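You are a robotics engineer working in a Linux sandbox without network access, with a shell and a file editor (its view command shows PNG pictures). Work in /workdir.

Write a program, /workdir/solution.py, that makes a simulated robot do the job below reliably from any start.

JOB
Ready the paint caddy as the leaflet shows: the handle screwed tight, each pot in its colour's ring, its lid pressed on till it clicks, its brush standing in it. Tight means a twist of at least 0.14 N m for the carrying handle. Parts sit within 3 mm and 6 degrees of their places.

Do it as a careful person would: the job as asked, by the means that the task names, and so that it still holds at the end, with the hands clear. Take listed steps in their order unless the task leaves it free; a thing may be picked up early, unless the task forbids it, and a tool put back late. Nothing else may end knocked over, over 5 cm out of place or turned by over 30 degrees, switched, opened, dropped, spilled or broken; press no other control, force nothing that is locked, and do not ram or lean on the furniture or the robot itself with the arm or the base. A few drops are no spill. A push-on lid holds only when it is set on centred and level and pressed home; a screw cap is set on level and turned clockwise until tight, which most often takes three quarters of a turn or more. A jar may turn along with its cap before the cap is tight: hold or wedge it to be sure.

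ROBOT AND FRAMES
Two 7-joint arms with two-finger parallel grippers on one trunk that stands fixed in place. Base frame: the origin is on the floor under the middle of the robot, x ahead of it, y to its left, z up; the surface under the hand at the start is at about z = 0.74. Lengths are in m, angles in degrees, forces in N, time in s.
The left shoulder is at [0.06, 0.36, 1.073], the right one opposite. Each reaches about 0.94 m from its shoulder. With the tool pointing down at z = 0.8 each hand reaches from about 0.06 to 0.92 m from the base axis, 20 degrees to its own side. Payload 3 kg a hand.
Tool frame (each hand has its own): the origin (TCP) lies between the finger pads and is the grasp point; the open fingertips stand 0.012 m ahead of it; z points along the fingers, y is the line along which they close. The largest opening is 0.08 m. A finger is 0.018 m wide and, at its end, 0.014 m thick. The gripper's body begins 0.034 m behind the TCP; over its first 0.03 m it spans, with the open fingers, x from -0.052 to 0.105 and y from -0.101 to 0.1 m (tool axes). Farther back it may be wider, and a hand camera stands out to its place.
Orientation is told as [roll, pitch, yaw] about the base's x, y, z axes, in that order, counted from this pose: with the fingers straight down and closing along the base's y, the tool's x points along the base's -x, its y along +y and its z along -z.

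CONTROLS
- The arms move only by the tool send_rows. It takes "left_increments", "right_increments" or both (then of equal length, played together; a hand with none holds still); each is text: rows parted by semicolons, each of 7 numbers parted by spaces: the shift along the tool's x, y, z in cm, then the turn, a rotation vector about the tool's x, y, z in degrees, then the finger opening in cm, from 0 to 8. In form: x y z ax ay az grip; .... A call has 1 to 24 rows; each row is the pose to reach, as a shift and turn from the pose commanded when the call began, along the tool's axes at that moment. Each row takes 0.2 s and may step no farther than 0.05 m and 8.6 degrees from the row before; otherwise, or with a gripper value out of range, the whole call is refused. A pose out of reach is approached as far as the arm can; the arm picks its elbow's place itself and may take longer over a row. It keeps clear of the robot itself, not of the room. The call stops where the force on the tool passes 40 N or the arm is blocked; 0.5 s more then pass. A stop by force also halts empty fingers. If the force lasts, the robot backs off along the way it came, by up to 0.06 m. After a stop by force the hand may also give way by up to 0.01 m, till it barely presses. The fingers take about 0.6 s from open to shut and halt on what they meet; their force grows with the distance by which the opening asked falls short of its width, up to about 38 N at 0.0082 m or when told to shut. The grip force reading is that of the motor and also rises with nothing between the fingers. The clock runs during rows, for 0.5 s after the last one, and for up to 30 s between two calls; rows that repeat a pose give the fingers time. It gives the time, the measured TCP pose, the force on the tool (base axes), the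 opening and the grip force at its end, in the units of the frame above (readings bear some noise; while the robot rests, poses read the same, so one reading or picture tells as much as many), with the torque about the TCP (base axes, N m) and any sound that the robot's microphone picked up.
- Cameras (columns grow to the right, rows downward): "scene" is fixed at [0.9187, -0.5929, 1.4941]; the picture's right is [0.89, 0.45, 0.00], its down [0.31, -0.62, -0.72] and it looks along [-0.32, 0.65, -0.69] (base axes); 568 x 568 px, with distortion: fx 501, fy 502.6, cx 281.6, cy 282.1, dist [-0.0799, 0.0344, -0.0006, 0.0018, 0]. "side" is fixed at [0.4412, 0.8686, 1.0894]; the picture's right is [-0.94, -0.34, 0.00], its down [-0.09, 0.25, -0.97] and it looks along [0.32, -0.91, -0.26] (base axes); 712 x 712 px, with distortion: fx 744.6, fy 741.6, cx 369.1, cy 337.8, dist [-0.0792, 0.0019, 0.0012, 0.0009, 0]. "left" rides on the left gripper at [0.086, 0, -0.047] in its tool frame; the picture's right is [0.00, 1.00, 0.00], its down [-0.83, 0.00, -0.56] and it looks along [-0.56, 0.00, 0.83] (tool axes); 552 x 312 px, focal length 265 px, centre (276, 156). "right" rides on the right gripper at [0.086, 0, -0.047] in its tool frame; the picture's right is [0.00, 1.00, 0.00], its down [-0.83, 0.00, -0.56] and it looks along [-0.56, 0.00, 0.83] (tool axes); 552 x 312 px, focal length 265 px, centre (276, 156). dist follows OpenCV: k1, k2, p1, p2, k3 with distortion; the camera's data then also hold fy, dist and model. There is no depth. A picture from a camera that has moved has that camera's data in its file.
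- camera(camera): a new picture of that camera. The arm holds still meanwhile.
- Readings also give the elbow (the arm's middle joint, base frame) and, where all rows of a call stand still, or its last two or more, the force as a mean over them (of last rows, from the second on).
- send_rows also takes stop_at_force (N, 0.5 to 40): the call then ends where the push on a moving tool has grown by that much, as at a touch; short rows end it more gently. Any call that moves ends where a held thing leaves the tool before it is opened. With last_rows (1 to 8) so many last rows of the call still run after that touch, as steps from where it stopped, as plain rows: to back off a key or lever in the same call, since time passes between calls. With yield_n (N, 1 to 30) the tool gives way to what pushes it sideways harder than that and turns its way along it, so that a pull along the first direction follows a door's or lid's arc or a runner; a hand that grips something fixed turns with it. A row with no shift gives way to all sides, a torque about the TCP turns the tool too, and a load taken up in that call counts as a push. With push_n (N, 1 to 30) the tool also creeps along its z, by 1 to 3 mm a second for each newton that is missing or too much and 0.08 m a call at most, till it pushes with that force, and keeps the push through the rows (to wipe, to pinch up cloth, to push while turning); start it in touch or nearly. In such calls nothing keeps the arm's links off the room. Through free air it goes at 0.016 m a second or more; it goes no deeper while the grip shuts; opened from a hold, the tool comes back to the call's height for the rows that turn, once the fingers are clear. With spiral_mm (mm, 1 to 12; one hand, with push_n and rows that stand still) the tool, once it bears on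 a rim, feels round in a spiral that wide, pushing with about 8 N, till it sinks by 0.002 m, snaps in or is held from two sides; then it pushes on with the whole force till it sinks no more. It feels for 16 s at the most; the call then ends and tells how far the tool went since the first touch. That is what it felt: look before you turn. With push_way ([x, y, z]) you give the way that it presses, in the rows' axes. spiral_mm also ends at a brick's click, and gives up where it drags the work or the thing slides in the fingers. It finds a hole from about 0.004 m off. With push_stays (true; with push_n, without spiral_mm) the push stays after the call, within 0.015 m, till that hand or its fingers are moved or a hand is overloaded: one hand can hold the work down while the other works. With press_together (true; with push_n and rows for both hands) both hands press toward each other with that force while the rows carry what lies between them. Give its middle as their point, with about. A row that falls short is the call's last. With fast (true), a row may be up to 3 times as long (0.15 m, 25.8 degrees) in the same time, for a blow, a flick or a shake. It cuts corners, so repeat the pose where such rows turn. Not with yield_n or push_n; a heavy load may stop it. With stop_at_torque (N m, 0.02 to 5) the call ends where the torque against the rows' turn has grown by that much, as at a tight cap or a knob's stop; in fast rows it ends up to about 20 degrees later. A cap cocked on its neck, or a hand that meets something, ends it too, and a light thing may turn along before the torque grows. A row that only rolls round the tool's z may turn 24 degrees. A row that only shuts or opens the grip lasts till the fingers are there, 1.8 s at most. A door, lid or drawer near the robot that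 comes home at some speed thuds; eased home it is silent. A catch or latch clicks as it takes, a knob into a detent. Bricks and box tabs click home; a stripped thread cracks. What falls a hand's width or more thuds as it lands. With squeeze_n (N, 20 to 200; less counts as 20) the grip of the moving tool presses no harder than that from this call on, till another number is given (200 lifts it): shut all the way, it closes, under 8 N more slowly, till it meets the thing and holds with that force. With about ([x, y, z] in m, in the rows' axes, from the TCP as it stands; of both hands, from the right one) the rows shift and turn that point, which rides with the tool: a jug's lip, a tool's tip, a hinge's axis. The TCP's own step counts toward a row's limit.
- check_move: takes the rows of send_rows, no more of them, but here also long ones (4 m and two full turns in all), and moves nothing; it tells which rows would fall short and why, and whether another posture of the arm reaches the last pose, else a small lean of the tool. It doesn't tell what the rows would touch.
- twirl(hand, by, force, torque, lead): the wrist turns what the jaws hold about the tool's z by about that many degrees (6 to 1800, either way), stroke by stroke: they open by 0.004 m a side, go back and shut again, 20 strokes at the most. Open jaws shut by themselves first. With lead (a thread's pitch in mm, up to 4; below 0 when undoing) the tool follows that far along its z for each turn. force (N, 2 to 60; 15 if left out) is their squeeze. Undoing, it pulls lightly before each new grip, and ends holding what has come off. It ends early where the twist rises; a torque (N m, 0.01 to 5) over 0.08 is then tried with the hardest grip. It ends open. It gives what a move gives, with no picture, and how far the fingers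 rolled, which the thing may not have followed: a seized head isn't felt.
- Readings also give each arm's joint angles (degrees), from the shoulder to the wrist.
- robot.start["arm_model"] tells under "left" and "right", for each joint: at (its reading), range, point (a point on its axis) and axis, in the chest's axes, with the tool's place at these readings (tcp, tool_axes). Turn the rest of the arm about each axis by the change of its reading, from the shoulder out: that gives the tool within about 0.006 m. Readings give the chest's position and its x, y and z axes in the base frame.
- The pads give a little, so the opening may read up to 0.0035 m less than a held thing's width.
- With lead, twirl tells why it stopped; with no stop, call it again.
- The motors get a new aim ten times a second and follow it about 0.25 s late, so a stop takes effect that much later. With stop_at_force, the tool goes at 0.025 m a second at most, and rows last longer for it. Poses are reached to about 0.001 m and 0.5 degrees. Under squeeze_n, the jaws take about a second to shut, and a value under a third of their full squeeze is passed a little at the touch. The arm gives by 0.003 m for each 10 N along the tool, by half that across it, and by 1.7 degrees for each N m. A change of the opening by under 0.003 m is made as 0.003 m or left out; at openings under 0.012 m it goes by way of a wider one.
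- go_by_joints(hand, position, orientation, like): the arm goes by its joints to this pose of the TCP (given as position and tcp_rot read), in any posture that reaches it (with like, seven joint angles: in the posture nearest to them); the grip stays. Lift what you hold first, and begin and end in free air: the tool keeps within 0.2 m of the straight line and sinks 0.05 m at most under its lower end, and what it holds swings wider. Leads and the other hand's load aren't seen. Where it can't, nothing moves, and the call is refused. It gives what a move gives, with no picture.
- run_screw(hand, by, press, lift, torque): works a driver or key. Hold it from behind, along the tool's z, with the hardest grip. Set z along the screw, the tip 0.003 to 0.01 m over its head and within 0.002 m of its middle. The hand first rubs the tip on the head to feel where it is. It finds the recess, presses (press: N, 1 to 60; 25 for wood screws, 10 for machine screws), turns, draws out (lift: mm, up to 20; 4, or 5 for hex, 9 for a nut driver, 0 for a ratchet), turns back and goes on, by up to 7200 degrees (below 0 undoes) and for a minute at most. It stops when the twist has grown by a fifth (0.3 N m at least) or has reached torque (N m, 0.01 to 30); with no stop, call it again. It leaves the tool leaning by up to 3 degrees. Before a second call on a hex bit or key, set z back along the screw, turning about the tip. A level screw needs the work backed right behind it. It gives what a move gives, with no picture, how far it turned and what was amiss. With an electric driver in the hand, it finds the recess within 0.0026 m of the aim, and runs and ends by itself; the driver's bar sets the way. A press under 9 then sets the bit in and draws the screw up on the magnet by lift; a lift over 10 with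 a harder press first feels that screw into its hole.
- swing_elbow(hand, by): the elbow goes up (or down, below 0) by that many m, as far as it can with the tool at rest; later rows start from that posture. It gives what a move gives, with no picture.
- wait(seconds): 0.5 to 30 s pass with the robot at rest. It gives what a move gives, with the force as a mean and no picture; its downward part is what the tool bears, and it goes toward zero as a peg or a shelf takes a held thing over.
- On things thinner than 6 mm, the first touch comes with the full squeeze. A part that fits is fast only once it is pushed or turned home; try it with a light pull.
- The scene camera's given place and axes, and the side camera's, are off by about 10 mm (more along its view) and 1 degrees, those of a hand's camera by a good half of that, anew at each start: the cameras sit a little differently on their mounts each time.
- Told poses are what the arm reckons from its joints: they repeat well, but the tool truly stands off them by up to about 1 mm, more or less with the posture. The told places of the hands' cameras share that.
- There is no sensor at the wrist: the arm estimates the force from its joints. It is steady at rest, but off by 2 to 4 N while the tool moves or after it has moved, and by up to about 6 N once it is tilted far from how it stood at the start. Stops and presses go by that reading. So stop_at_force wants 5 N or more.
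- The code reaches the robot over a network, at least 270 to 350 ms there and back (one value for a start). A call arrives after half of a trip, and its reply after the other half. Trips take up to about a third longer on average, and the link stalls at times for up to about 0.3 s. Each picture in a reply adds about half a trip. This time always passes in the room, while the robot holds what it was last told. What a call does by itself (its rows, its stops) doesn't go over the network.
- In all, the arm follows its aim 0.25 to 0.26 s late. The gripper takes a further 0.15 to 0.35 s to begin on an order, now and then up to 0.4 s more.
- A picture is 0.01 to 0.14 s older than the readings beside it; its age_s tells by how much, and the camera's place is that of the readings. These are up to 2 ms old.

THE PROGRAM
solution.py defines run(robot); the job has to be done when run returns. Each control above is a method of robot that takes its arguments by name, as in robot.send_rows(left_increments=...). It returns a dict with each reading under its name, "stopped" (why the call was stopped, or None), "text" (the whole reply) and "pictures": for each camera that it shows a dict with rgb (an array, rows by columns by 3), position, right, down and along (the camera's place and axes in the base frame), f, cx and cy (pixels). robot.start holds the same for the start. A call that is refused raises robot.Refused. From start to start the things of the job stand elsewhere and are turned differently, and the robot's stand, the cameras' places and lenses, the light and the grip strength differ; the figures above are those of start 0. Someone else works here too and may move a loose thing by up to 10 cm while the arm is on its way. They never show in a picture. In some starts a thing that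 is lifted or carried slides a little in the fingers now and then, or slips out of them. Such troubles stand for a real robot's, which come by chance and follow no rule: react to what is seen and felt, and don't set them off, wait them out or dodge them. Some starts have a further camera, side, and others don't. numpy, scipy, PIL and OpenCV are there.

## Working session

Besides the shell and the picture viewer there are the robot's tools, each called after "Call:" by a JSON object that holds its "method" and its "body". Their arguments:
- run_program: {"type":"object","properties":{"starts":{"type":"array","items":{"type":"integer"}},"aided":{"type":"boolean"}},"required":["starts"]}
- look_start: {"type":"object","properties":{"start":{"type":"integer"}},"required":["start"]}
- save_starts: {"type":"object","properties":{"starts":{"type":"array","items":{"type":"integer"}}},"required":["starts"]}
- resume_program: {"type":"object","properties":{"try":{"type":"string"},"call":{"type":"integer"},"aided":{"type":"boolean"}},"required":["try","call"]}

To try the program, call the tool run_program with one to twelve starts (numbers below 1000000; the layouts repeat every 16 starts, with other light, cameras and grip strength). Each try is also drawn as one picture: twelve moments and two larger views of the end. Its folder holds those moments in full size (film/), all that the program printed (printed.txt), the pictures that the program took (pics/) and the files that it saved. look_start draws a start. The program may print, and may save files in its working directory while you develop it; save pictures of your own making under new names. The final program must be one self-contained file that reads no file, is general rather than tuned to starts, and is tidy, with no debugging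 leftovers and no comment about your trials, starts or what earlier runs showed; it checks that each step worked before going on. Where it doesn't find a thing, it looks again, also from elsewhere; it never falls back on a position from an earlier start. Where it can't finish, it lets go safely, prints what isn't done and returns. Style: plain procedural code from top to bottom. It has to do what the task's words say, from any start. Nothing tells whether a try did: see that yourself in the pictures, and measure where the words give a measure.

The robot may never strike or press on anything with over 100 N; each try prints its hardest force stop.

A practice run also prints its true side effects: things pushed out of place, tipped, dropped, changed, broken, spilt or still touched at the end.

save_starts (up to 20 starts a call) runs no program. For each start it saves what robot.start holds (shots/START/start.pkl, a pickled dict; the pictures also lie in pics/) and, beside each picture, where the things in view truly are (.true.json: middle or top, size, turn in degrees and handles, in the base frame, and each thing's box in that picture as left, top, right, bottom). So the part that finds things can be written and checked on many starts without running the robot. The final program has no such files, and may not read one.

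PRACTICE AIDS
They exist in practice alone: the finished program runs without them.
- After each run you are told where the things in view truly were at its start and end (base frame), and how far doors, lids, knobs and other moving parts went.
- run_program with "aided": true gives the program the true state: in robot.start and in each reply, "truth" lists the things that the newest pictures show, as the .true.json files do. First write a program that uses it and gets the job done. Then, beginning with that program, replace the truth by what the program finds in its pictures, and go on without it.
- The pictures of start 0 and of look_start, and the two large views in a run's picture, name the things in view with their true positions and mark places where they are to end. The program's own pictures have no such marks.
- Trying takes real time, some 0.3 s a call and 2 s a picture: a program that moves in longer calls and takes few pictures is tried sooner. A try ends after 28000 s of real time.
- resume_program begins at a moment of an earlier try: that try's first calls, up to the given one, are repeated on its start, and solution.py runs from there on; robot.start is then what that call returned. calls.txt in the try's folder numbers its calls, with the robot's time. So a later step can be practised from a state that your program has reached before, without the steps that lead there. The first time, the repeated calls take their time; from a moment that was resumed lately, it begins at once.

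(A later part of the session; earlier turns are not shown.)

```bash
cd /workdir; for d in runs/027_*; do f=$d/full.txt; echo "$(basename $d) twist $(grep '^  twist' $f | awk '{printf "%s ",$2}') | snaps $(grep -c 'heard: snap' $f) other $(grep -o 'heard: [a-z]*' $f | grep -v snap | tr '\n' ' ') | touched $(grep 'touched at' $f | awk '{printf "%s ",$3}') | maxFz $(grep -o 'F=[-0-9.]* [-0-9.]* [-0-9.]*' $f | awk '{if($3>m)m=$3; a=substr($1,3); h=sqrt(a*a+$2*$2); if(h>k)k=h} END{printf "%.0f side %.0f",m,k}')"; done; grep -n "slipped" -B5 -A3 runs/027_start1019/full.txt runs/027_start1023/full.txt | cut -c20-200; grep -h "^  plan" runs/027_start1019/full.txt | cut -c1-150
```

```text
027_start1015 twist 0.04 0.50  | snaps 3 other  | touched -0.0 0.1 16.3 0.0 -0.8 0.4 0.5 0.0 1.3 0.5 0.1  | maxFz 22 side 10
027_start1016 twist 0.25  | snaps 3 other  | touched -0.7 0.3 -0.6 -0.5 -0.6 5.2 1.8 0.2 33.7 28.9 33.5 29.4 29.4 0.3 -0.7 -0.1  | maxFz 19 side 9
027_start1017 twist 0.26  | snaps 3 other  | touched 0.1 -0.3 -0.5 -0.1 0.4 -0.7 5.1 0.1 32.7 -0.7 28.2 28.5 -0.8 32.2 33.2 -0.9  | maxFz 20 side 8
027_start1018 twist 0.02 0.61  | snaps 3 other  | touched -0.3 0.2 -0.9 -0.6 -0.1 0.4 0.3 -1.3 28.7 -0.4 -1.0  | maxFz 22 side 7
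027_start1019 twist 0.40  | snaps 3 other  | touched -0.3 0.2 16.8 0.5 -0.7 0.7 0.2 7.7 1.0 0.4 34.0 0.7 28.5 33.0 -1.0 28.4 28.1 32.6 27.7 -1.1  | maxFz 24 side 9
027_start1020 twist 0.63  | snaps 3 other  | touched -0.1 16.0 16.6 -0.5 -0.5 -0.0 0.0 -0.4 0.3 32.9 33.1 -0.9 -0.7 -0.8  | maxFz 20 side 7
027_start1021 twist 0.22  | snaps 3 other  | touched -0.1 -0.2 -0.2 -0.4 0.8 0.1 0.0 33.3 33.5 -0.0 0.6 -0.1  | maxFz 20 side 9
027_start1022 twist 0.13 0.21  | snaps 3 other  | touched -0.3 -1.0 -0.5 0.1 0.0 -0.2 -0.1 -2.5 33.1 0.8 0.0 -0.7  | maxFz 18 side 10
027_start1023 twist 0.41  | snaps 3 other  | touched -0.7 0.5 0.1 -0.3 -0.2 0.6 -0.4 -0.6 -0.4 28.4 28.5 -1.0  | maxFz 20 side 6
027_start1024 twist 0.23  | snaps 3 other  | touched -0.6 -0.4 -0.8 0.1 -1.7 -0.4 0.6 -0.2 -0.1 -1.2  | maxFz 20 side 8
full.txt-373-  #282 r n=2 _force=8 t=500 p=838.9 -188.1 865.6 r=-0.5 -19.9 20.2 F=-1.8 0.9 -0.4 Tz=0.08 o=31.3/0 
full.txt-374-  #283 r n=1 eeze_n=200 t=501 p=838.9 -188.4 865.4 r=-0.5 -19.9 19.7 F=-1.7 0.5 -0.5 Tz=0.06 o=12.1/36 
full.txt-375-  #284 picture right
full.txt-376-  held 0.95 n 130 in hand 40.7 0.4 114.3 slant -20.3 red brush foot 841.7 -187.0 744.1 ax -0.1 0.2 s0.88 | true 840 -188 811 tilt 0 err 1.5 1.2 0.6
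full.txt-377-  #285 r n=4  t=503 p=838.9 -189.4 943.6 r=-0.5 -19.8 19.7 F=-1.5 1.2 0.4 Tz=-0.09 o=0.0/26 STOP ['stopped in row 4 (right hand): the held thing left the tool; the comm
full.txt:378:red brush: it slipped out of the fingers
full.txt-379-  #286 r n=1  t=505 p=839.0 -189.2 944.1 r=-0.5 -19.9 19.7 F=-1.2 1.1 0.7 Tz=-0.11 o=12.1/0 
full.txt-380-  #287 r n=3  t=506 p=839.1 -189.3 994.0 r=-0.5 -19.9 19.7 F=-0.2 0.9 0.1 Tz=-0.07 o=12.1/0 
full.txt-381-  #289 r n=19  t=511 p=419.4 -680.2 1040.1 r=0.1 0.0 -19.7 F=1.2 1.5 0.4 Tz=0.01 o=12.1/0 

full.txt-194-  #146 l n=1 eeze_n=200 t=283 p=740.6 439.7 785.7 r=0.1 -20.2 -160.4 F=-0.3 -0.3 -0.2 Tz=0.02 o=47.3/35 
full.txt-195-  #147 picture left
full.txt-196-  held 1.00 n 101 in hand 15.2 0.1 40.7 slant -20.6 blue pot foot 741.2 440.3 743.8 ax -0.1 0.0 s0.86 | true 741 440 771 tilt 0 err 0.2 0.3 0.3
full.txt-197-  #148 l n=3  t=285 p=740.1 439.8 830.9 r=0.1 -20.1 -160.4 F=0.1 -2.0 -0.5 Tz=-0.11 o=47.3/35 
full.txt-198-  #150 l n=14  t=288 p=717.8 312.1 837.0 r=0.3 -20.3 -160.1 F=-0.2 -2.3 -1.0 Tz=-0.12 o=0.0/25 STOP ['stopped in row 7 (left hand): the held thing left the tool; the co
full.txt:199:blue pot: it slipped out of the fingers
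full.txt-200-  #151 l n=1  t=289 p=717.8 312.4 837.0 r=0.3 -20.4 -160.1 F=-0.1 -2.1 -1.5 Tz=-0.06 o=12.0/0 
full.txt-201-  #152 l n=3  t=291 p=717.3 313.0 887.2 r=0.3 -20.3 -160.0 F=-1.9 -1.0 -0.3 Tz=-0.11 o=12.0/0 
full.txt-202-  #154 l n=24  t=297 p=580.2 420.3 1049.7 r=0.1 -0.2 0.0 F=0.5 -1.2 0.3 Tz=-0.14 o=12.0/0 
  plan 0.5s ('left', array([ 0.839,  0.389,  0.879,  0.   ,  0.   , 30.   ]), 0.135, None)
  plan 0.6s ('left', array([  0.848,   0.489,   0.786,   0.   , -20.   , -40.   ]), 0.044, None)
  plan 0.7s ('left', array([  0.761,   0.49 ,   0.786,   0.   , -20.   ,  10.   ]), 0.044, None)
  plan 0.7s ('left', array([   0.69 ,    0.398,    0.785,    0.   ,  -20.   , -110.   ]), 0.044, None)
  plan 1.6s ('right', array([ 8.51e-01, -8.90e-02,  7.64e-01,  0.00e+00,  3.00e+01,  1.50e+02]), 0.02, 'blue lid foot 516.3 116.8 739.8 ax 0.0 0.0 s0.
  plan 0.9s ('left', array([ 5.18e-01,  1.15e-01,  7.62e-01,  0.00e+00, -1.00e+01, -1.40e+02]), 0.02, None)
  plan 0.9s ('left', array([  0.765,  -0.087,   0.764,   0.   , -20.   , -40.   ]), 0.02, None)
  plan 0.9s ('left', array([  0.678,  -0.091,   0.764,   0.   , -20.   , -10.   ]), 0.02, None)
  plan 0.7s ('left', array([  0.765,  -0.19 ,   0.864,   0.   , -40.   , -20.   ]), 0.12, None)
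  plan 0.6s ('right', array([  0.841,  -0.19 ,   0.864,   0.   , -20.   ,  20.   ]), 0.12, None)
  plan 0.6s ('right', array([  0.84 ,  -0.19 ,   0.865,   0.   , -20.   ,  10.   ]), 0.12, None)
  plan 0.7s ('left', array([  0.69 ,  -0.19 ,   0.865,   0.   , -20.   , -30.   ]), 0.12, None)
```

```bash
cd /workdir && cat dev/build.sh && wc -l src/*.py && cat src/00_head.py src/10_vision.py
```

```text
#!/bin/bash
cd /workdir; cat src/*.py > dev/clean.py
if [ "$1" = final ]; then cp dev/clean.py solution.py; else cat dev/clean.py dev/harness.py $1 > solution.py; fi
python3 -m py_compile solution.py && wc -l dev/clean.py
   68 src/00_head.py
  213 src/10_vision.py
  142 src/20_find.py
  261 src/30_arm.py
  164 src/40_look.py
  534 src/50_steps.py
 1382 total
"""Readies the paint caddy: handle screwed on, pots in their rings, lids pressed on, brushes standing in them.

The hand cameras find every part by fitting its known outline to the picture. Each move is chosen among many
hand poses for reach and clearance, and each step is checked by grip width, touch, sound and a further look.
A pose is [x, y, z, roll, lean, yaw] in m and degrees; its yaw counts on past a half turn, as the wrist does.
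"""
from itertools import product

import cv2
import numpy as np
from scipy.spatial.transform import Rotation

UP = np.array([0.0, 0.0, 1.0])
RISE = np.array([0.0, 0.0, 1.0, 0.0, 0.0, 0.0])
DOWN = np.diag([-1.0, 1.0, -1.0])
COLOURS = ("red", "yellow", "blue")
PARTS = [("handle", "brown"), *product(("pot", "lid", "brush"), COLOURS)]
SIDE = {"left": 1, "right": -1}
TABLE = 0.74

# The coloured outline of each kind of thing: convex pieces, each a list of circles (height over its foot, radius).
SHAPES = {"ring": [[(0, 0.0314)]],
          "pot": [[(0, 0.0226), (0.0014, 0.024), (0.0535, 0.024), (0.0545, 0.0231)]],
          "lid": [[(0, 0.02735), (0.0203, 0.02735), (0.0224, 0.0256)]],
          "brush": [[(0.0415, 0.00645), (0.1275, 0.0065), (0.1315, 0.0053), (0.1335, 0.0035), (0.1345, 0.002)]],
          "handle": [[(0, 0.0127), (0.017, 0.0127), (0.019, 0.0087)], [(0.019, 0.0087), (0.121, 0.0087)],
                     [(0.121, 0.0087), (0.1255, 0.0149), (0.13, 0.0169), (0.14, 0.0169), (0.1495, 0.0127)]]}
HEIGHT = {"ring": 0, "handle": 0.151, "pot": 0.055, "lid": 0.022, "brush": 0.135}
RADIUS = {"handle": 0.017, "pot": 0.024, "lid": 0.0275, "brush": 0.0065}
GRIP = {"handle": 0.135, "pot": 0.044, "lid": 0.02, "brush": 0.12}      # where it is held, over its foot
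GRIPS_LYING = {"handle": (0.135, 0.1, 0.07, 0.04), "pot": (0.037,), "lid": (0.014,),
               "brush": (0.12, 0.095, 0.065, 0.035)}
HOVER = {"handle": 0.025, "pot": 0.03, "lid": 0.025, "brush": 0.075}    # how far over its place it is lined up
SEAT = {"handle": 0, "pot": -0.018, "lid": 0.0295, "brush": -0.014}     # its foot at last, over the block's top
DRIVE = {"handle": 0.005, "lid": 0.001}                                 # how far it is screwed or pressed down
PITCH = 0.00125                                                         # of the handle's thread
TIGHT = 0.2                                                             # N m: the twist asked for, with a margin
STANDS_ON = {"lid": "pot", "brush": "lid"}
FERRULE = 0.0415                                                        # where a brush's ferrule hides its colour
TRAY_FLOOR = 0.004
BLOCK_TOP = 0.03
RING_CIRCLE = 0.062
RING_HOLE = 0.025
SURE = 0.55                                                             # the score of a find that needs no further look
PLAIN = {"handle": 0.75}                                                # the share of its outline that shows on wood

# Where the left hand looks over the table from (x, y, yaw): first, and then if something is missing.
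STATIONS = [[(0.58, 0.42, 0), (0.58, 0.17, 0), (0.58, -0.06, 0)],
            [(0.6, -0.1, -50), (0.33, -0.05, 0), (0.33, 0.35, 0), (0.66, 0.55, 40), (0.72, 0.35, -110)]]

# The hand in the tool's frame: its camera, and boxes (x, x, y, y, z, z) round its body.
CAMERA = np.array([0.086, 0.0, -0.047])
CAMERA_AXES = Rotation.from_euler("ZX", [90, -33.8], degrees=True).as_matrix()
BODY = [(-0.022, 0.022, -0.102, 0.102, -0.07, -0.034), (-0.028, 0.028, -0.104, 0.104, -0.125, -0.07),
        (-0.052, -0.03, -0.016, 0.016, -0.083, -0.044), (0.078, 0.112, -0.015, 0.015, -0.082, -0.056),
        (0.078, 0.1, -0.015, 0.015, -0.06, -0.049), (0.03, 0.085, -0.007, 0.007, -0.1, -0.068),
        (-0.044, 0.044, -0.092, 0.092, -0.16, -0.108), (-0.05, 0.05, -0.05, 0.05, -0.27, -0.16)]

# How far a thing may be from where it is thought to be: shifts in m, turns in degrees.
STANDING = np.array([0.02, 0.02, 0.003, 0.3, 0.3, 20])
LOOSE = np.array([0.02, 0.02, 0.01, 15, 15, 15])
SHOVED = np.array([0.02, 0.02, 0.002, 2, 2, 15])
NUDGED = np.array([0.0012, 0.0012, 0.001, 0.05, 0.05, 0.7])
GRIPPED = np.array([0.002, 0.002, 0.0003, 0.2, 0.2, 3])
IN_PLACE = np.array([0.002, 0.002, 0.002, 1, 1, 1])
SLID = np.array([0.001, 0.0005, 0.005, 0.5, 3, 0.5])    # across the fingers' pads, between them, along its own axis


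# ---------------------------------------------------------------- pictures

def ramp(value, low, high):
    return np.clip((value - low) / (high - low), 0, 1).astype(np.float32)


def colour_maps(rgb):
    """How much each pixel looks like each colour, with the wooden table as the reference."""
    r, g, b = np.moveaxis(np.log(cv2.GaussianBlur(rgb, (0, 0), 0.6) + 8), 2, 0)
    warm, gold = r - g, g - b
    wood = (warm > 0.05) & (warm < 0.4) & (gold > 0.15) & (gold < 0.6)
    if wood.sum() < 100:
        wood[:] = True
    warm, gold = warm - np.median(warm[wood]), gold - np.median(gold[wood])
    dark, red = np.percentile(g[wood], 60) - g, warm - 0.65 * gold
    grey = ramp(gold, -0.1, -0.2) * ramp(abs(red), 0.2, 0.1)
    return {"red": ramp(red, 0.14, 0.3) * ramp(gold, 0.2, 0.05) * ramp(warm, 0, 0.1),
            "yellow": ramp(gold - 1.55 * warm, 0.15, 0.4) * ramp(gold, -0.1, 0),
            "blue": ramp(-gold - 0.5 * warm, 0.42, 0.62) * ramp(warm, -0.1, -0.2),
            "brown": ramp(red, 0.03, 0.09) * ramp(red, 0.35, 0.25) * ramp(dark, 0.25, 0.6) * ramp(warm, -0.05, 0.03),
            "grey": grey * ramp(gold, -0.7, -0.55), "white": grey * ramp(dark, 0.1, -0.05)}


def make_view(picture, mount=np.zeros(6)):
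    """A picture with its colour maps and its camera, corrected by the camera's error on its mount."""
    rgb = picture["rgb"].astype(np.float32)
    view = dict(colour_maps(rgb), light=255 * (rgb / 255) ** 2.2, free=np.ones(rgb.shape[:2], np.uint8),
                eye=np.array(picture["position"], float),
                axes=np.array([picture["right"], picture["down"], picture["along"]], float).T,
                focal=np.array([picture["f"], picture.get("fy", picture["f"])]),
                centre=np.array([picture["cx"], picture["cy"]]) - 0.5,
                bend=np.array(picture.get("dist", [0, 0])[:2], float))
    shift_camera(view, mount)
    return view


def shift_camera(view, step):
    view["eye"] = view["eye"] + view["axes"] @ step[:3]
    view["axes"] = view["axes"] @ Rotation.from_rotvec(step[3:]).as_matrix()


def project(view, points):
    local = (points - view["eye"]) @ view["axes"]
    flat = np.clip(local[..., :2] / np.maximum(local[..., 2:], 0.005), -8, 8)
    square = np.minimum((flat ** 2).sum(-1, keepdims=True), 1)
    return flat * (1 + view["bend"][0] * square + view["bend"][1] * square ** 2) * view["focal"] + view["centre"]


def at_height(view, pixel, height):
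    """The point at that height which a pixel shows."""
    flat = (pixel - view["centre"]) / view["focal"]
    ray = view["axes"] @ np.append(flat / (1 + view["bend"][0] * flat @ flat), 1)
    return view["eye"] + ray * (height - view["eye"][2]) / min(ray[2], -0.01)


def sample(image, pixels):
    pixels = pixels.astype(np.float32)
    return cv2.remap(image, pixels[..., 0], pixels[..., 1], cv2.INTER_LINEAR)


def paint(view, image, points, value):
    """Fills the convex outline of these points."""
    cv2.fillConvexPoly(image, cv2.convexHull(np.int32(project(view, points) * 8)), value, shift=3)


# ---------------------------------------------------------------- finding things

def new_thing(kind, colour, foot, axis=UP):
    return {"kind": kind, "colour": colour, "foot": np.array(foot, float), "axis": np.array(axis, float),
            "grip": GRIP.get(kind)}


def name_of(thing):
    return thing["kind"], thing["colour"]


def along(thing, height):
    return thing["foot"] + height * thing["axis"]


def level_axis(angle):
    return np.array([np.cos(angle), np.sin(angle), 0])


def tilt_of(thing):
    return np.degrees(np.arccos(np.clip(thing["axis"][2], -1, 1)))


def is_lying(thing):
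    return 45 < tilt_of(thing) < 135


def width_of(thing):
    """How wide a part is where it is held."""
    return 2 * np.interp(thing["grip"], *np.vstack(SHAPES[thing["kind"]]).T)


def circles(thing, profile, count=36):
    """Points on the circles (height, radius) round a thing's axis."""
    side = np.cross(thing["axis"], np.eye(3)[np.argmin(abs(thing["axis"]))])
    side /= np.linalg.norm(side)
    angle = np.arange(count)[:, None] * 2 * np.pi / count
    rim = np.cos(angle) * side + np.sin(angle) * np.cross(thing["axis"], side)
    return np.vstack([along(thing, height) + radius * rim for height, radius in profile])


def silhouette(view, things):
    image = np.zeros_like(view["free"])
    for thing in sorted(things, key=lambda t: t["kind"] != "ring"):
        for profile in SHAPES[thing["kind"]]:
            paint(view, image, circles(thing, profile), 1)
        if thing["kind"] == "ring":
            paint(view, image, circles(thing, [(0, RING_HOLE)]), 0)
    return image


def usable(view, thing, others):
    """The pixels where neither the fingers nor other things can be mistaken for this thing's edge."""
    distance = np.linalg.norm(along(thing, HEIGHT[thing["kind"]] / 2) - view["eye"])
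    covers = [other for other in others if name_of(other) != name_of(thing) and (
        other["colour"] == thing["colour"] and (other["kind"] != "ring" or thing["kind"] != "ring")
        or other["kind"] != "ring"
        and np.linalg.norm(along(other, HEIGHT[other["kind"]] / 2) - view["eye"]) < distance + 0.01)]
    free = view["free"] * (1 - silhouette(view, covers))
    return cv2.erode(free, np.ones((7, 7), np.uint8), borderValue=0)


def outline(view, thing, free):
    """Points of a thing's outline that should show in a view, their pixels, and the outward normals there."""
    pieces = [circles(thing, profile, 60) for profile in SHAPES[thing["kind"]]]
    hulls = [cv2.convexHull(np.float32(project(view, piece)), returnPoints=False)[:, 0] for piece in pieces]
    found = []
    for index, (piece, hull) in enumerate(zip(pieces, hulls)):
        corners = piece[np.append(hull, hull[0])]
        length = np.append(0, np.cumsum(np.linalg.norm(np.diff(project(view, corners), axis=0), axis=1)))
        stops = np.linspace(0, length[-1], int(np.clip(length[-1] / 3, 16, 150)), endpoint=False)
        points = np.stack([np.interp(stops, length, corners[:, k]) for k in range(3)], 1)
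        pixels = project(view, points)
        normals = (np.roll(pixels, -1, 0) - np.roll(pixels, 1, 0))[:, ::-1] * [1, -1]
        normals /= np.linalg.norm(normals, axis=1, keepdims=True) + 1e-9
        keep = (sample(free, pixels[None])[0] > 0) & (points[:, 2] > thing.get("sunk", 0))
        if thing["kind"] == "brush" and (view["eye"] - along(thing, FERRULE)) @ thing["axis"] < 0:
            keep &= (points - thing["foot"]) @ thing["axis"] > FERRULE + 0.001
        for other in range(len(pieces)):
            if other != index:
                border = np.float32(project(view, pieces[other][hulls[other]]))
                keep &= [cv2.pointPolygonTest(border, (u, v), True) < -0.5 for u, v in (pixels + 2 * normals).tolist()]
        found.append(np.hstack([points, pixels, normals])[keep])
    return np.split(np.vstack(found), [3, 5], axis=1)


def edge_offsets(view, colour, pixels, normals, reach):
    """How far along each normal a thing really ends, in pixels; NaN where it doesn't within reach.
    Its edge is a sharp change of light with its colour on the inner side only, where a gleam may pale it."""
    steps = np.arange(-reach - 10, reach + 3.1, 0.5)
    spots = pixels[:, None] + normals[:, None] * steps[:, None]
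    share, tone = cv2.blur(sample(view[colour], spots), (4, 1)), np.sqrt(sample(view["light"], spots))
    inside = np.max([share[:, 20 - back:-6 - back] * (1 - (back - 3) / 26) for back in range(3, 17)], axis=0)
    change = np.linalg.norm(tone[:, 22:-4] - tone[:, 18:-8], axis=2)
    score = (inside - share[:, 24:-2]) * change / (change + 2)
    best = np.argmax(score * (1 - 0.4 * abs(steps[20:-6]) / reach), axis=1)
    offsets = steps[20:-6][best]
    near = np.arange(-2, 2.1, 0.25)
    for width in (1.5, 1.0):
        light = sample(view["light"], pixels[:, None] + normals[:, None] * (offsets[:, None] + near)[..., None])
        sharpness = ((light[:, 4:] - light[:, :-4]) ** 2).sum(2) ** 2 * np.exp(-(near[2:-2] / width) ** 2 / 2) + 1e-6
        offsets = offsets + sharpness @ near[2:-2] / sharpness.sum(1)
    return np.where(score[np.arange(len(best)), best] > 0.2, offsets, np.nan)


def fit(views, group, others, spread, reaches=(12, 6, 3, 2), pivot=None, frame=np.eye(3), mount=None):
    """Moves a rigid group of things till their outlines lie on the edges in the views.

    spread tells how far it may plausibly shift (m) and turn (degrees) about the pivot, in the frame's axes.
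    Handles and brushes only ride along in a group, as their edges or places are less sure.
    With mount, the error of the camera on its mount is found as well and added to it.
    Returns the share of the outline that lies on an edge and the number of outline points in view."""
    if pivot is None:
        pivot = np.mean([along(thing, HEIGHT[thing["kind"]] / 2) for thing in group], axis=0)
    camera = np.array([0.008, 0.008, 0.008, 0.02, 0.02, 0.02]) * (1e-5 if mount is None else 1)
    scale = np.concatenate([spread[:3], np.radians(spread[3:]), camera])
    shown = [thing for thing in group if len(group) == 1 or thing["kind"] not in ("handle", "brush")]
    pairs = [(view, thing, usable(view, thing, others)) for view in views for thing in shown]
    total = np.zeros(12)
    for reach in reaches:
        slopes, offsets = [np.zeros((0, 12))], [np.zeros(0)]
        for view, thing, free in pairs:
            points, pixels, normals = outline(view, thing, free)
            if len(points):
                local = (points - view["eye"]) @ view["axes"]
                pull = normals * view["focal"] / local[:, 2:]
                pull = np.c_[pull, -(pull * local[:, :2]).sum(1) / local[:, 2]]
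                push = pull @ view["axes"].T
                twist = np.cross(points - pivot, push)
                slopes.append(np.c_[push @ frame, twist @ frame, -pull, np.cross(pull, local)] * scale)
                offsets.append(edge_offsets(view, thing["colour"], pixels, normals, reach))
        offsets = np.concatenate(offsets)
        count, hit = len(offsets), np.isfinite(offsets)
        slopes, offsets, step = np.vstack(slopes)[hit], offsets[hit], np.zeros(12)
        for width in np.geomspace(reach, max(reach / 6, 0.5), 8):
            weighted = slopes.T / (1 + ((offsets - slopes @ step) / width) ** 2) ** 2
            step = np.linalg.solve(weighted @ slopes + np.eye(12), weighted @ offsets - total)
        share = (abs(offsets - slopes @ step) < 1.2).sum() / max(count, 1)
        total, step = total + step, step * scale
        shift, turn = frame @ step[:3], Rotation.from_rotvec(frame @ step[3:6])
        for thing in group:
            thing["foot"], thing["axis"] = pivot + shift + turn.apply(thing["foot"] - pivot), turn.apply(thing["axis"])
        pivot = pivot + shift
        if mount is not None:
            mount += step[6:]
            for view in views:
                shift_camera(view, step[6:])
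    return share / PLAIN.get(shown[0]["kind"], 1), count
```

```bash
cd /workdir && cat src/20_find.py src/30_arm.py
```

```text
def blobs(view, colour):
    """The middles of the larger patches of a colour."""
    mask = np.uint8(view[colour] > 0.5) * view["free"]
    _, _, stats, middles = cv2.connectedComponentsWithStats(mask)
    order = 1 + np.argsort(-stats[1:, cv2.CC_STAT_AREA])[:8]
    return [middles[index] for index in order if stats[index, cv2.CC_STAT_AREA] > 40]


def overlap(views, frees, thing):
    """How well a thing's silhouette and the patches of its colour cover each other, from 0 to 1."""
    common, either = 0.0, 1e-6
    for view, free in zip(views, frees):
        shape = silhouette(view, [thing])
        left, top, width, height = cv2.boundingRect(shape)
        window = np.s_[max(top - 8, 0):top + height + 8, max(left - 8, 0):left + width + 8]
        shape, colour = shape[window] * free[window], view[thing["colour"]][window] * free[window]
        common, either = common + (shape * colour).sum(), either + np.maximum(shape, colour).sum()
    return common / either * min(1, either / 150)


def behind_leaflet(world, thing):
    x, y, z = along(thing, HEIGHT[thing["kind"]] / 2) - [*world["leaflet"], world["table"]]
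    return x > 0.57 * z - 0.005 and abs(y) < 0.4


def turned_over(thing):
    """A thing the other way round, with its coloured part in the same place."""
    kind = thing["kind"]
    return dict(thing, foot=along(thing, SHAPES[kind][0][0][0] + HEIGHT[kind]), axis=-thing["axis"])


def evidence(view, thing):
    """How much a view speaks for a thing being this way round: by the handle's knob, by a brush's metal ferrule
    next to its bristles, or by the rim that is brighter than the hollow of a pot or lid."""
    kind, radius = thing["kind"], RADIUS[thing["kind"]]
    if kind in ("handle", "brush"):
        colour, marks = {"handle": ("brown", [(0.135, 0.0155), (0.135, 0.022)]),
                         "brush": ("grey", [(0.033, 0.003), (0.012, 0.003)])}[kind]
        on, off = sample(view[colour] * view["free"], project(view, circles(thing, marks))[None]).reshape(2, -1).mean(1)
        return max(on - off, 0) + 0.2 * thing["axis"][2] - (thing["foot"][2] < TABLE - 0.008)
    height, outward = (HEIGHT[kind], thing["axis"]) if kind == "pot" else (0, -thing["axis"])
    sight = view["eye"] - along(thing, height)
    facing = sight @ outward / np.linalg.norm(sight)
    pixels = project(view, circles(thing, [(height, radius - 0.0015), (height, radius - 0.0055)]))[None]
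    if facing < 0.25 or sample(view["free"], pixels).min() == 0:
        return 0
    rim, hollow = np.log(sample(view["light"], pixels).max(2) + 2).reshape(2, -1)
    return facing * (np.median(rim - hollow) - (0.45 if kind == "pot" else 0.25))


def doubt_of_way(views, thing):
    """How much more the views speak for a thing being the other way round."""
    return sum(evidence(view, turned_over(thing)) - evidence(view, thing) for view in views)


def find_part(world, views, kind, colour, others, expected, fallen):
    """Looks for a part where it is expected or standing up, or with fallen also lying or raised.
    Gives the best match, with a score from 0 to 1."""
    frees = [view["free"] * (1 - silhouette(view, others)) for view in views]
    middle = (SHAPES[kind][0][0][0] + HEIGHT[kind]) / 2
    rests = [(middle + TRAY_FLOOR, UP)]
    if fallen:
        angles = np.linspace(0, 2 * np.pi if kind == "handle" else np.pi, 16, endpoint=False)
        rests += [(middle + raised, UP) for raised in (0.015, 0.03, 0.06)]
        rests += [(RADIUS[kind] + raised, level_axis(angle)) for raised in (0.002, 0.03) for angle in angles]
    ranked = []
    for view, free in zip(views, frees):
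        for pixel in blobs(dict(view, free=free), colour):
            guesses = [new_thing(kind, colour, at_height(view, pixel, world["table"] + height) - middle * axis, axis)
                       for height, axis in rests]
            scores = [(overlap(views, frees, guess), guess) for guess in guesses if not behind_leaflet(world, guess)]
            ranked += sorted(scores, key=lambda pair: -pair[0])[:3]
    best = {"score": 0}
    for guess in [guess for _, guess in sorted(ranked, key=lambda pair: -pair[0])[:8]] + list(map(dict, expected)):
        share, _ = fit(views, [guess], others, LOOSE if fallen else STANDING, (12, 8, 4, 2))
        guess["score"] = share * overlap(views, frees, guess)
        if guess["score"] > best["score"] and not behind_leaflet(world, guess):
            best = guess
    return best


def block_frame(rings):
    """The stud's place and the block's turn, from its rings."""
    stud = np.mean([ring["foot"] for ring in rings], axis=0)
    way = rings[COLOURS.index("yellow")]["foot"] - stud
    return stud, Rotation.from_euler("z", np.arctan2(-way[0], way[1]))


def block_guesses(view, riders, table):
    """Rings and riders moved to wherever three patches are spaced like the rings."""
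    guesses = []
    for height in (0, 0.02, 0.045) if len(riders) > 4 else (0,):
        places = [[at_height(view, pixel, table + BLOCK_TOP + height) for pixel in blobs(view, c)] for c in COLOURS]
        for trio in map(np.array, product(*places)):
            sides = np.linalg.norm(trio - np.roll(trio, 1, 0), axis=1)
            if max(abs(sides - RING_CIRCLE * 3 ** 0.5)) > 0.016:
                continue
            stud = np.append(trio.mean(0)[:2], table + BLOCK_TOP)
            spokes = (trio - stud) @ [1, 1j, 0]
            thirds = np.exp(2j * np.pi / 3 * np.arange(3) * np.sign(np.angle(spokes[1] / spokes[0])))
            spokes = RING_CIRCLE * thirds * np.exp(1j * np.angle((spokes / thirds).sum()))
            group = [new_thing("ring", c, stud + [s.real, s.imag, 0]) for c, s in zip(COLOURS, spokes)]
            for rider in riders[3:]:
                old_stud, old_turn = block_frame(riders[:3])
                turn = block_frame(group[:3])[1] * old_turn.inv()
                group.append(dict(rider, foot=stud + turn.apply(rider["foot"] - old_stud)))
            guesses.append(group)
    return guesses


def find_block(world, views, riders):
    """The rings and the riders (what sits on the block) where they are now, or None."""
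    spread = STANDING * [1, 1, 0.05 if "left" in world["calibrated"] else 3, 0.05, 0.05, 1]
    best, found = 0.5, None
    for view in views:
        for group in block_guesses(view, riders, world["table"]) + [[dict(rider) for rider in riders]] * bool(riders):
            share, count = fit([view], group, group, spread, (12, 8, 4, 2))
            if share * min(1, count / 100) > best:
                best, found = share * min(1, count / 100), group
    return found


def leaflet_points(x, y, depths, table):
    """Points on the leaflet's sloping face, whose lower edge has its middle at x, y."""
    return np.array([(x + 0.57 * depth, y + across, table + depth)
                     for depth in depths for across in np.linspace(-0.21, 0.21, 29)])


def find_leaflet(views, table):
    """The middle of the leaflet's lower edge, where white paper begins behind bare table, or None."""
    places = np.array(list(product(np.arange(0.6, 1.0, 0.005), np.arange(-0.4, 0.7, 0.02), [0])))
    paper = leaflet_points(0, 0, (0.005, 0.015, 0.03), table)
    before = leaflet_points(-0.012, 0, (0,), table)
    contrast = 0
    for points, sign in ((paper, 1), (before, -1)):
        pixels = [project(view, places[:, None] + points) for view in views]
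        seen = sum(sample(view["free"], p).sum(1) for view, p in zip(views, pixels))
        white = sum(sample(view["white"] * view["free"], p).sum(1) for view, p in zip(views, pixels))
        contrast = contrast + sign * white / (seen + 5)
    return places[np.argmax(contrast), :2] if contrast.max() > 0.3 else None


# ---------------------------------------------------------------- reach and clearance

def attitude(poses):
    return Rotation.from_euler("xyz", poses[..., 3:], degrees=True).as_matrix() @ DOWN


def bearing(world, hand, positions):
    """The direction from the shoulder to a place, in degrees."""
    way = positions[..., :2] - world["arms"][hand]["point"][0][:2]
    return np.degrees(np.arctan2(way[..., 1], way[..., 0]))


def forward(arm, angles):
    """The tool's place and axes, and each joint's axis and place, for rows of joint angles."""
    turn, shift, axes, points = np.tile(np.eye(3), (len(angles), 1, 1)), np.zeros((len(angles), 3)), [], []
    for axis, point, change in zip(np.array(arm["axis"]), np.array(arm["point"]), np.radians(angles - arm["at"]).T):
        axes.append(turn @ axis)
        points.append(turn @ point + shift)
        turn = turn @ Rotation.from_rotvec(change[:, None] * axis).as_matrix()
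        shift = points[-1] - turn @ point
    return turn @ arm["tcp"] + shift, turn @ np.transpose(arm["tool_axes"]), np.stack(axes, 1), np.stack(points, 1)


def reach(world, hand, poses):
    """For each pose: how many degrees the joints stay from their limits (below 0 if it is out of reach),
    and two points on the forearm."""
    arm, turn, wanted = world["arms"][hand], bearing(world, hand, poses), attitude(poses)
    angles = np.tile([0, 30.0, 0, 95, 0, 55, 0], (len(poses), 1))
    angles[:, 0], angles[:, 6] = -SIDE[hand] * turn, SIDE[hand] * (poses[:, 5] - turn)
    low, high = np.array(arm["range"]).T + [[8, 8, 8, 30, 8, 8, 8], [-8] * 7]
    for _ in range(20):
        angles = np.clip(angles, low, high)
        place, axes, joint_axes, joints = forward(arm, angles)
        error = np.c_[poses[:, :3] - world["chest"] - place,
                      0.3 * Rotation.from_matrix(wanted @ axes.transpose(0, 2, 1)).as_rotvec()]
        slopes = np.concatenate([np.cross(joint_axes, place[:, None] - joints), 0.3 * joint_axes], 2)
        step = np.linalg.solve(slopes.transpose(0, 2, 1) @ slopes + 1e-3 * np.eye(6), error[..., None])
        step = np.degrees(slopes @ step)[..., 0]
        angles = angles + step / np.maximum(1, abs(step).max(1, keepdims=True) / 20)
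    slack = np.where(np.linalg.norm(error, axis=1) < 0.003, np.minimum(angles - low, high - angles).min(1), -1)
    return slack, world["chest"] + np.stack([joints[:, 5], 0.7 * joints[:, 5] + 0.3 * joints[:, 3]], 1)


def slab(middle, turn, length, width):
    """Points on a level rectangle."""
    steps = [np.linspace(-size / 2, size / 2, int(size / 0.013) + 2) for size in (length, width)]
    return middle + turn.apply(list(product(*steps, [0])))


def points_on(thing):
    kind = thing["kind"]
    heights = np.linspace(0, HEIGHT[kind], int(HEIGHT[kind] / 0.014) + 2)
    radii = np.where((kind == "handle") & (heights > 0.03) & (heights < 0.12), 0.009, RADIUS[kind])
    return circles(thing, zip(heights, radii), 6 if kind == "brush" else 12)


def obstacles(world, without=None):
    """Points on everything that stands on the table."""
    clouds = [np.zeros((0, 3)), *world["fixtures"].values()]
    clouds += [points_on(thing) for thing in world["things"].values()
               if thing["kind"] != "ring" and thing is not without]
    if rings_of(world):
        stud, turn = block_frame(rings_of(world))
        clouds += [slab(stud + turn.apply([0, 0.0155, 0]), turn, 0.19, 0.175), [stud + 0.014 * UP]]
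    return np.vstack(clouds)


def fingers(opening):
    """Boxes round the tip and the root of each finger."""
    return [(-half, half, *sorted([side * opening / 2, side * (opening / 2 + thick)]), back, front)
            for half, thick, back, front in ((0.009, 0.014, -0.012, 0.012), (0.011, 0.027, -0.034, -0.012))
            for side in (1, -1)]


def clearance(world, poses, opening, cloud, load=None):
    """For each pose, how far the hand and what it holds stay from the table and the obstacles, up to 0.03 m."""
    boxes = np.float32(fingers(opening) + BODY)
    middles, halves = (boxes[:, ::2] + boxes[:, 1::2]) / 2, (boxes[:, 1::2] - boxes[:, ::2]) / 2
    turns = attitude(poses)
    lowest = (poses[:, 2:3] + turns[:, 2] @ middles.T - abs(turns[:, 2]) @ halves.T).min(1)
    gaps = np.minimum(0.03, lowest - world["table"])
    for index, (pose, turn) in enumerate(zip(poses, turns)):
        local = np.float32((cloud - pose[:3]) @ turn)
        near = local[(abs(local - [0.03, 0, -0.13]) < [0.11, 0.135, 0.17]).all(1)]
        outside = abs(near[:, None] - middles) - halves
        gap = np.sqrt((np.maximum(outside, 0) ** 2).sum(2)) + np.minimum(outside.max(2), 0)
        gaps[index] = gap.min(initial=gaps[index])
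        if load is not None:
            foot, axis = load["in_hand"]
            height = (local - foot) @ axis
            radial = np.linalg.norm(local - foot - height[:, None] * axis, axis=1) - RADIUS[load["kind"]]
            gap = np.maximum(radial, np.maximum(-height, height - HEIGHT[load["kind"]]))
            gaps[index] = gap.min(initial=gaps[index])
    return gaps


def merit(world, hand, poses, opening, cloud, rise, least_gap=0.002):
    """How good each pose is for coming straight down from rise above it; below 0 where it won't do."""
    (slack, forearm), (high_slack, _) = reach(world, hand, poses), reach(world, hand, poses + rise * RISE)
    slack, gaps = np.minimum(slack, high_slack), np.full(len(poses), 0.015)
    gaps[slack < 0] = -1
    for height in np.linspace(0, rise, int(rise / 0.03) + 2):
        good = gaps > 0
        if good.any():
            gaps[good] = np.minimum(gaps[good], clearance(world, poses[good] + height * RISE, opening, cloud))
    for index in np.flatnonzero(gaps > 0):
        gaps[index] = np.linalg.norm(cloud[:, None] - forearm[index], axis=2).min(initial=gaps[index] + 0.075) - 0.075
    return np.where(gaps > least_gap, np.sqrt(abs(gaps) / 0.015) + 0.3 * np.minimum(slack, 25) / 25, -1)


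def yaws(hand):
    return SIDE[hand] * np.arange(-280, 141, 10.0)


# ---------------------------------------------------------------- moving

def pose_of(world, hand):
    reading = world["reading"]
    pose = np.array([*reading[hand + "_position"], *reading[hand + "_tcp_rot"]], float)
    wound = bearing(world, hand, pose) + SIDE[hand] * reading[hand + "_joint angles"][6]
    pose[5] += 360 * round((wound - pose[5]) / 360)
    return pose


def through(corners, step, turn):
    """Poses along straight lines through the corners, at most step (m) and turn (degrees) apart."""
    poses = []
    for start, end in zip(corners, corners[1:]):
        change = end - start
        count = max(np.linalg.norm(change[:3]) / step, (np.linalg.norm(change[4:]) + abs(change[3])) / turn, 1)
        poses.extend(np.linspace(start, end, int(np.ceil(count)) + 1)[1:])
    return np.array(poses)


def rows(start, poses, opening, unwound=False):
    """Poses as the text of rows. Unwound, the rotation vectors count on past a half turn."""
    turn = attitude(start)
    shifts = (poses[:, :3] - start[:3]) @ turn
    turns = Rotation.from_matrix(turn.T @ attitude(poses)).as_rotvec(degrees=True)
    for index in range(1, len(turns) * unwound):
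        if np.linalg.norm(turns[index] - turns[index - 1]) > 200:
            turns[index] *= 1 - 360 / max(np.linalg.norm(turns[index]), 1e-6)
    table = np.c_[100 * shifts, turns, np.full(len(poses), min(100 * opening, 8))]
    return "; ".join(" ".join(f"{value:.3f}" for value in row) for row in table)


def send(world, hand, poses, **options):
    """Runs the hand through the poses. Tells whether a stop that was asked for ended the move."""
    start = pose_of(world, hand)
    for first in range(0, len(poses), 24):
        part = poses[first:first + 24]
        reply = world["robot"].send_rows(**{hand + "_increments": rows(start, part, world["opening"][hand])}, **options)
        world["reading"], start, load, stop = reply, part[-1], world["load"], reply["stopped"] or ""
        world["clicks"] += "snap" in reply["text"] or "click" in reply["text"]
        if load is not None:
            carry_along(load, pose_of(world, hand)[:3], attitude(pose_of(world, hand)))
            if "left the tool" in stop or reply[hand + "_opening"] < width_of(load) / 2:
                world["load"] = None
                raise RuntimeError("it slipped out of the fingers")
        if "asked" in stop:
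            return True
        if stop:
            raise RuntimeError(stop)
    return False


def carry_along(load, position, turn):
    load["foot"], load["axis"] = position + turn @ load["in_hand"][0], turn @ load["in_hand"][1]


def move(world, hand, goal, step=0.02, **options):
    return send(world, hand, through([pose_of(world, hand), goal], step, 6), **options)


def lift(world, hand, height, step=0.02, **options):
    return move(world, hand, pose_of(world, hand) + height * RISE, step, **options)


def set_fingers(world, hand, opening, **options):
    world["opening"][hand] = opening
    lift(world, hand, 0, **options)


def ways_out(world, hand, end, level):
    """Ways from a pose into the open, straight up and then on at a slant, and their costs: more under level."""
    angles = np.radians(bearing(world, hand, end) + np.array([180, 120, -120, 60, -60]))
    shifts = [(0, 0)] + [(size * np.cos(angle), size * np.sin(angle)) for size in (0.07, 0.15) for angle in angles]
    ways = np.array([[end, end + first * RISE, end + [*shift, first + second, 0, 0, 0]]
                     for first, second, shift in product((0, 0.02, 0.05, 0.09, 0.14), (0, 0.05, 0.12), shifts)])
    lengths = np.linalg.norm(np.diff(ways[..., :3], axis=1), axis=2) @ [1, 1.3]
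    beyond = (reach(world, hand, ways[:, 1:].reshape(-1, 6))[0] < 0).reshape(-1, 2).sum(1)
    return ways, lengths + 5 * np.maximum(level - ways[:, 2, 2], 0) + 0.3 * beyond


def find_route(world, hand, start, goal, room):
    """The corners of a short route that keeps that much room, or None. An empty hand goes high, a loaded one low."""
    load, ends = world["load"], np.array([start, goal])
    cloud, opening = obstacles(world, load), max(world["reading"][hand + "_opening"], world["opening"][hand])
    end_gaps, level = clearance(world, ends, opening, cloud, load), 0 if load else world["table"] + 0.22
    (outs, out_costs), (ins, in_costs) = ways_out(world, hand, start, level), ways_out(world, hand, goal, level)
    costs = out_costs[:, None] + in_costs + 0.5 * np.linalg.norm(outs[:, None, 2, :3] - ins[:, 2, :3], axis=2)
    refusals = 0
    for _ in range(300):
        first, last = np.unravel_index(np.argmin(costs), costs.shape)
        if costs[first, last] == np.inf or refusals == 5:
            break
        corners = np.vstack([outs[first], ins[last][::-1]])
        legs = (corners[:3], np.s_[first]), (corners[3:], np.s_[:, last]), (corners[2:4], np.s_[first, last])
        for leg, ruled_out in legs:
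            poses = through(leg, 0.012, 5)
            away = np.linalg.norm((poses[:, None] - ends)[..., [0, 1, 5]] * [1, 1, 0.002], axis=2)
            needed = np.minimum(room, (end_gaps + 0.15 * away).min(1)) - 0.002
            if (clearance(world, poses, opening, cloud, load) < needed).any():
                costs[ruled_out] = np.inf
                break
        else:
            trial = {hand + "_increments": rows(start, through(corners, 0.25, 40), opening, unwound=True)}
            if "would fall short" not in world["robot"].check_move(**trial)["text"]:
                return corners
            costs[first, last] = np.inf
            costs += 0.1 * (np.linalg.norm(outs[:, None, 2] - corners[2], axis=2) < 0.06)
            costs += 0.1 * (np.linalg.norm(ins[:, 2] - corners[3], axis=1) < 0.06)
            refusals += 1
        costs[first] += 0.015
        costs[:, last] += 0.015
    return None


def travel(world, hand, goal):
    """Takes the hand to a pose on a free route."""
    for room in (0.018, 0.01, 0.005):
        corners = find_route(world, hand, pose_of(world, hand), goal, room)
        if corners is not None:
            send(world, hand, through(corners, 0.03 if world["load"] else 0.045, 8))
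            if np.linalg.norm(pose_of(world, hand)[:3] - goal[:3]) > 0.015:
                raise RuntimeError("the arm fell short of its aim")
            return
    raise RuntimeError("there is no free route for the hand")


def park(world, hand):
    travel(world, hand, np.array([0.42, SIDE[hand] * 0.68, world["table"] + 0.3, 0, 0, SIDE[hand] * 20]))


def straighten(world, hand, most):
    """Brings the elbow back on top, high over the table, if the upper arm has rolled aside by more than most."""
    if abs(world["reading"][hand + "_joint angles"][2]) > most:
        place = [0.55, SIDE[hand] * 0.4, world["table"] + 0.34]
        travel(world, hand, np.array([*place, 0, 0, 0]))
        world["reading"] = world["robot"].go_by_joints(hand=hand, position=place, orientation=[0, 0, 0],
                                                       like=[0, -5, 0, 125, 0, 60, 0])


def take_turn(world, hand):
    """Makes room for this hand: the other one steps aside."""
    if world["holder"] != hand:
        park(world, world["holder"])
        world["holder"] = hand
    straighten(world, hand, 65)
```

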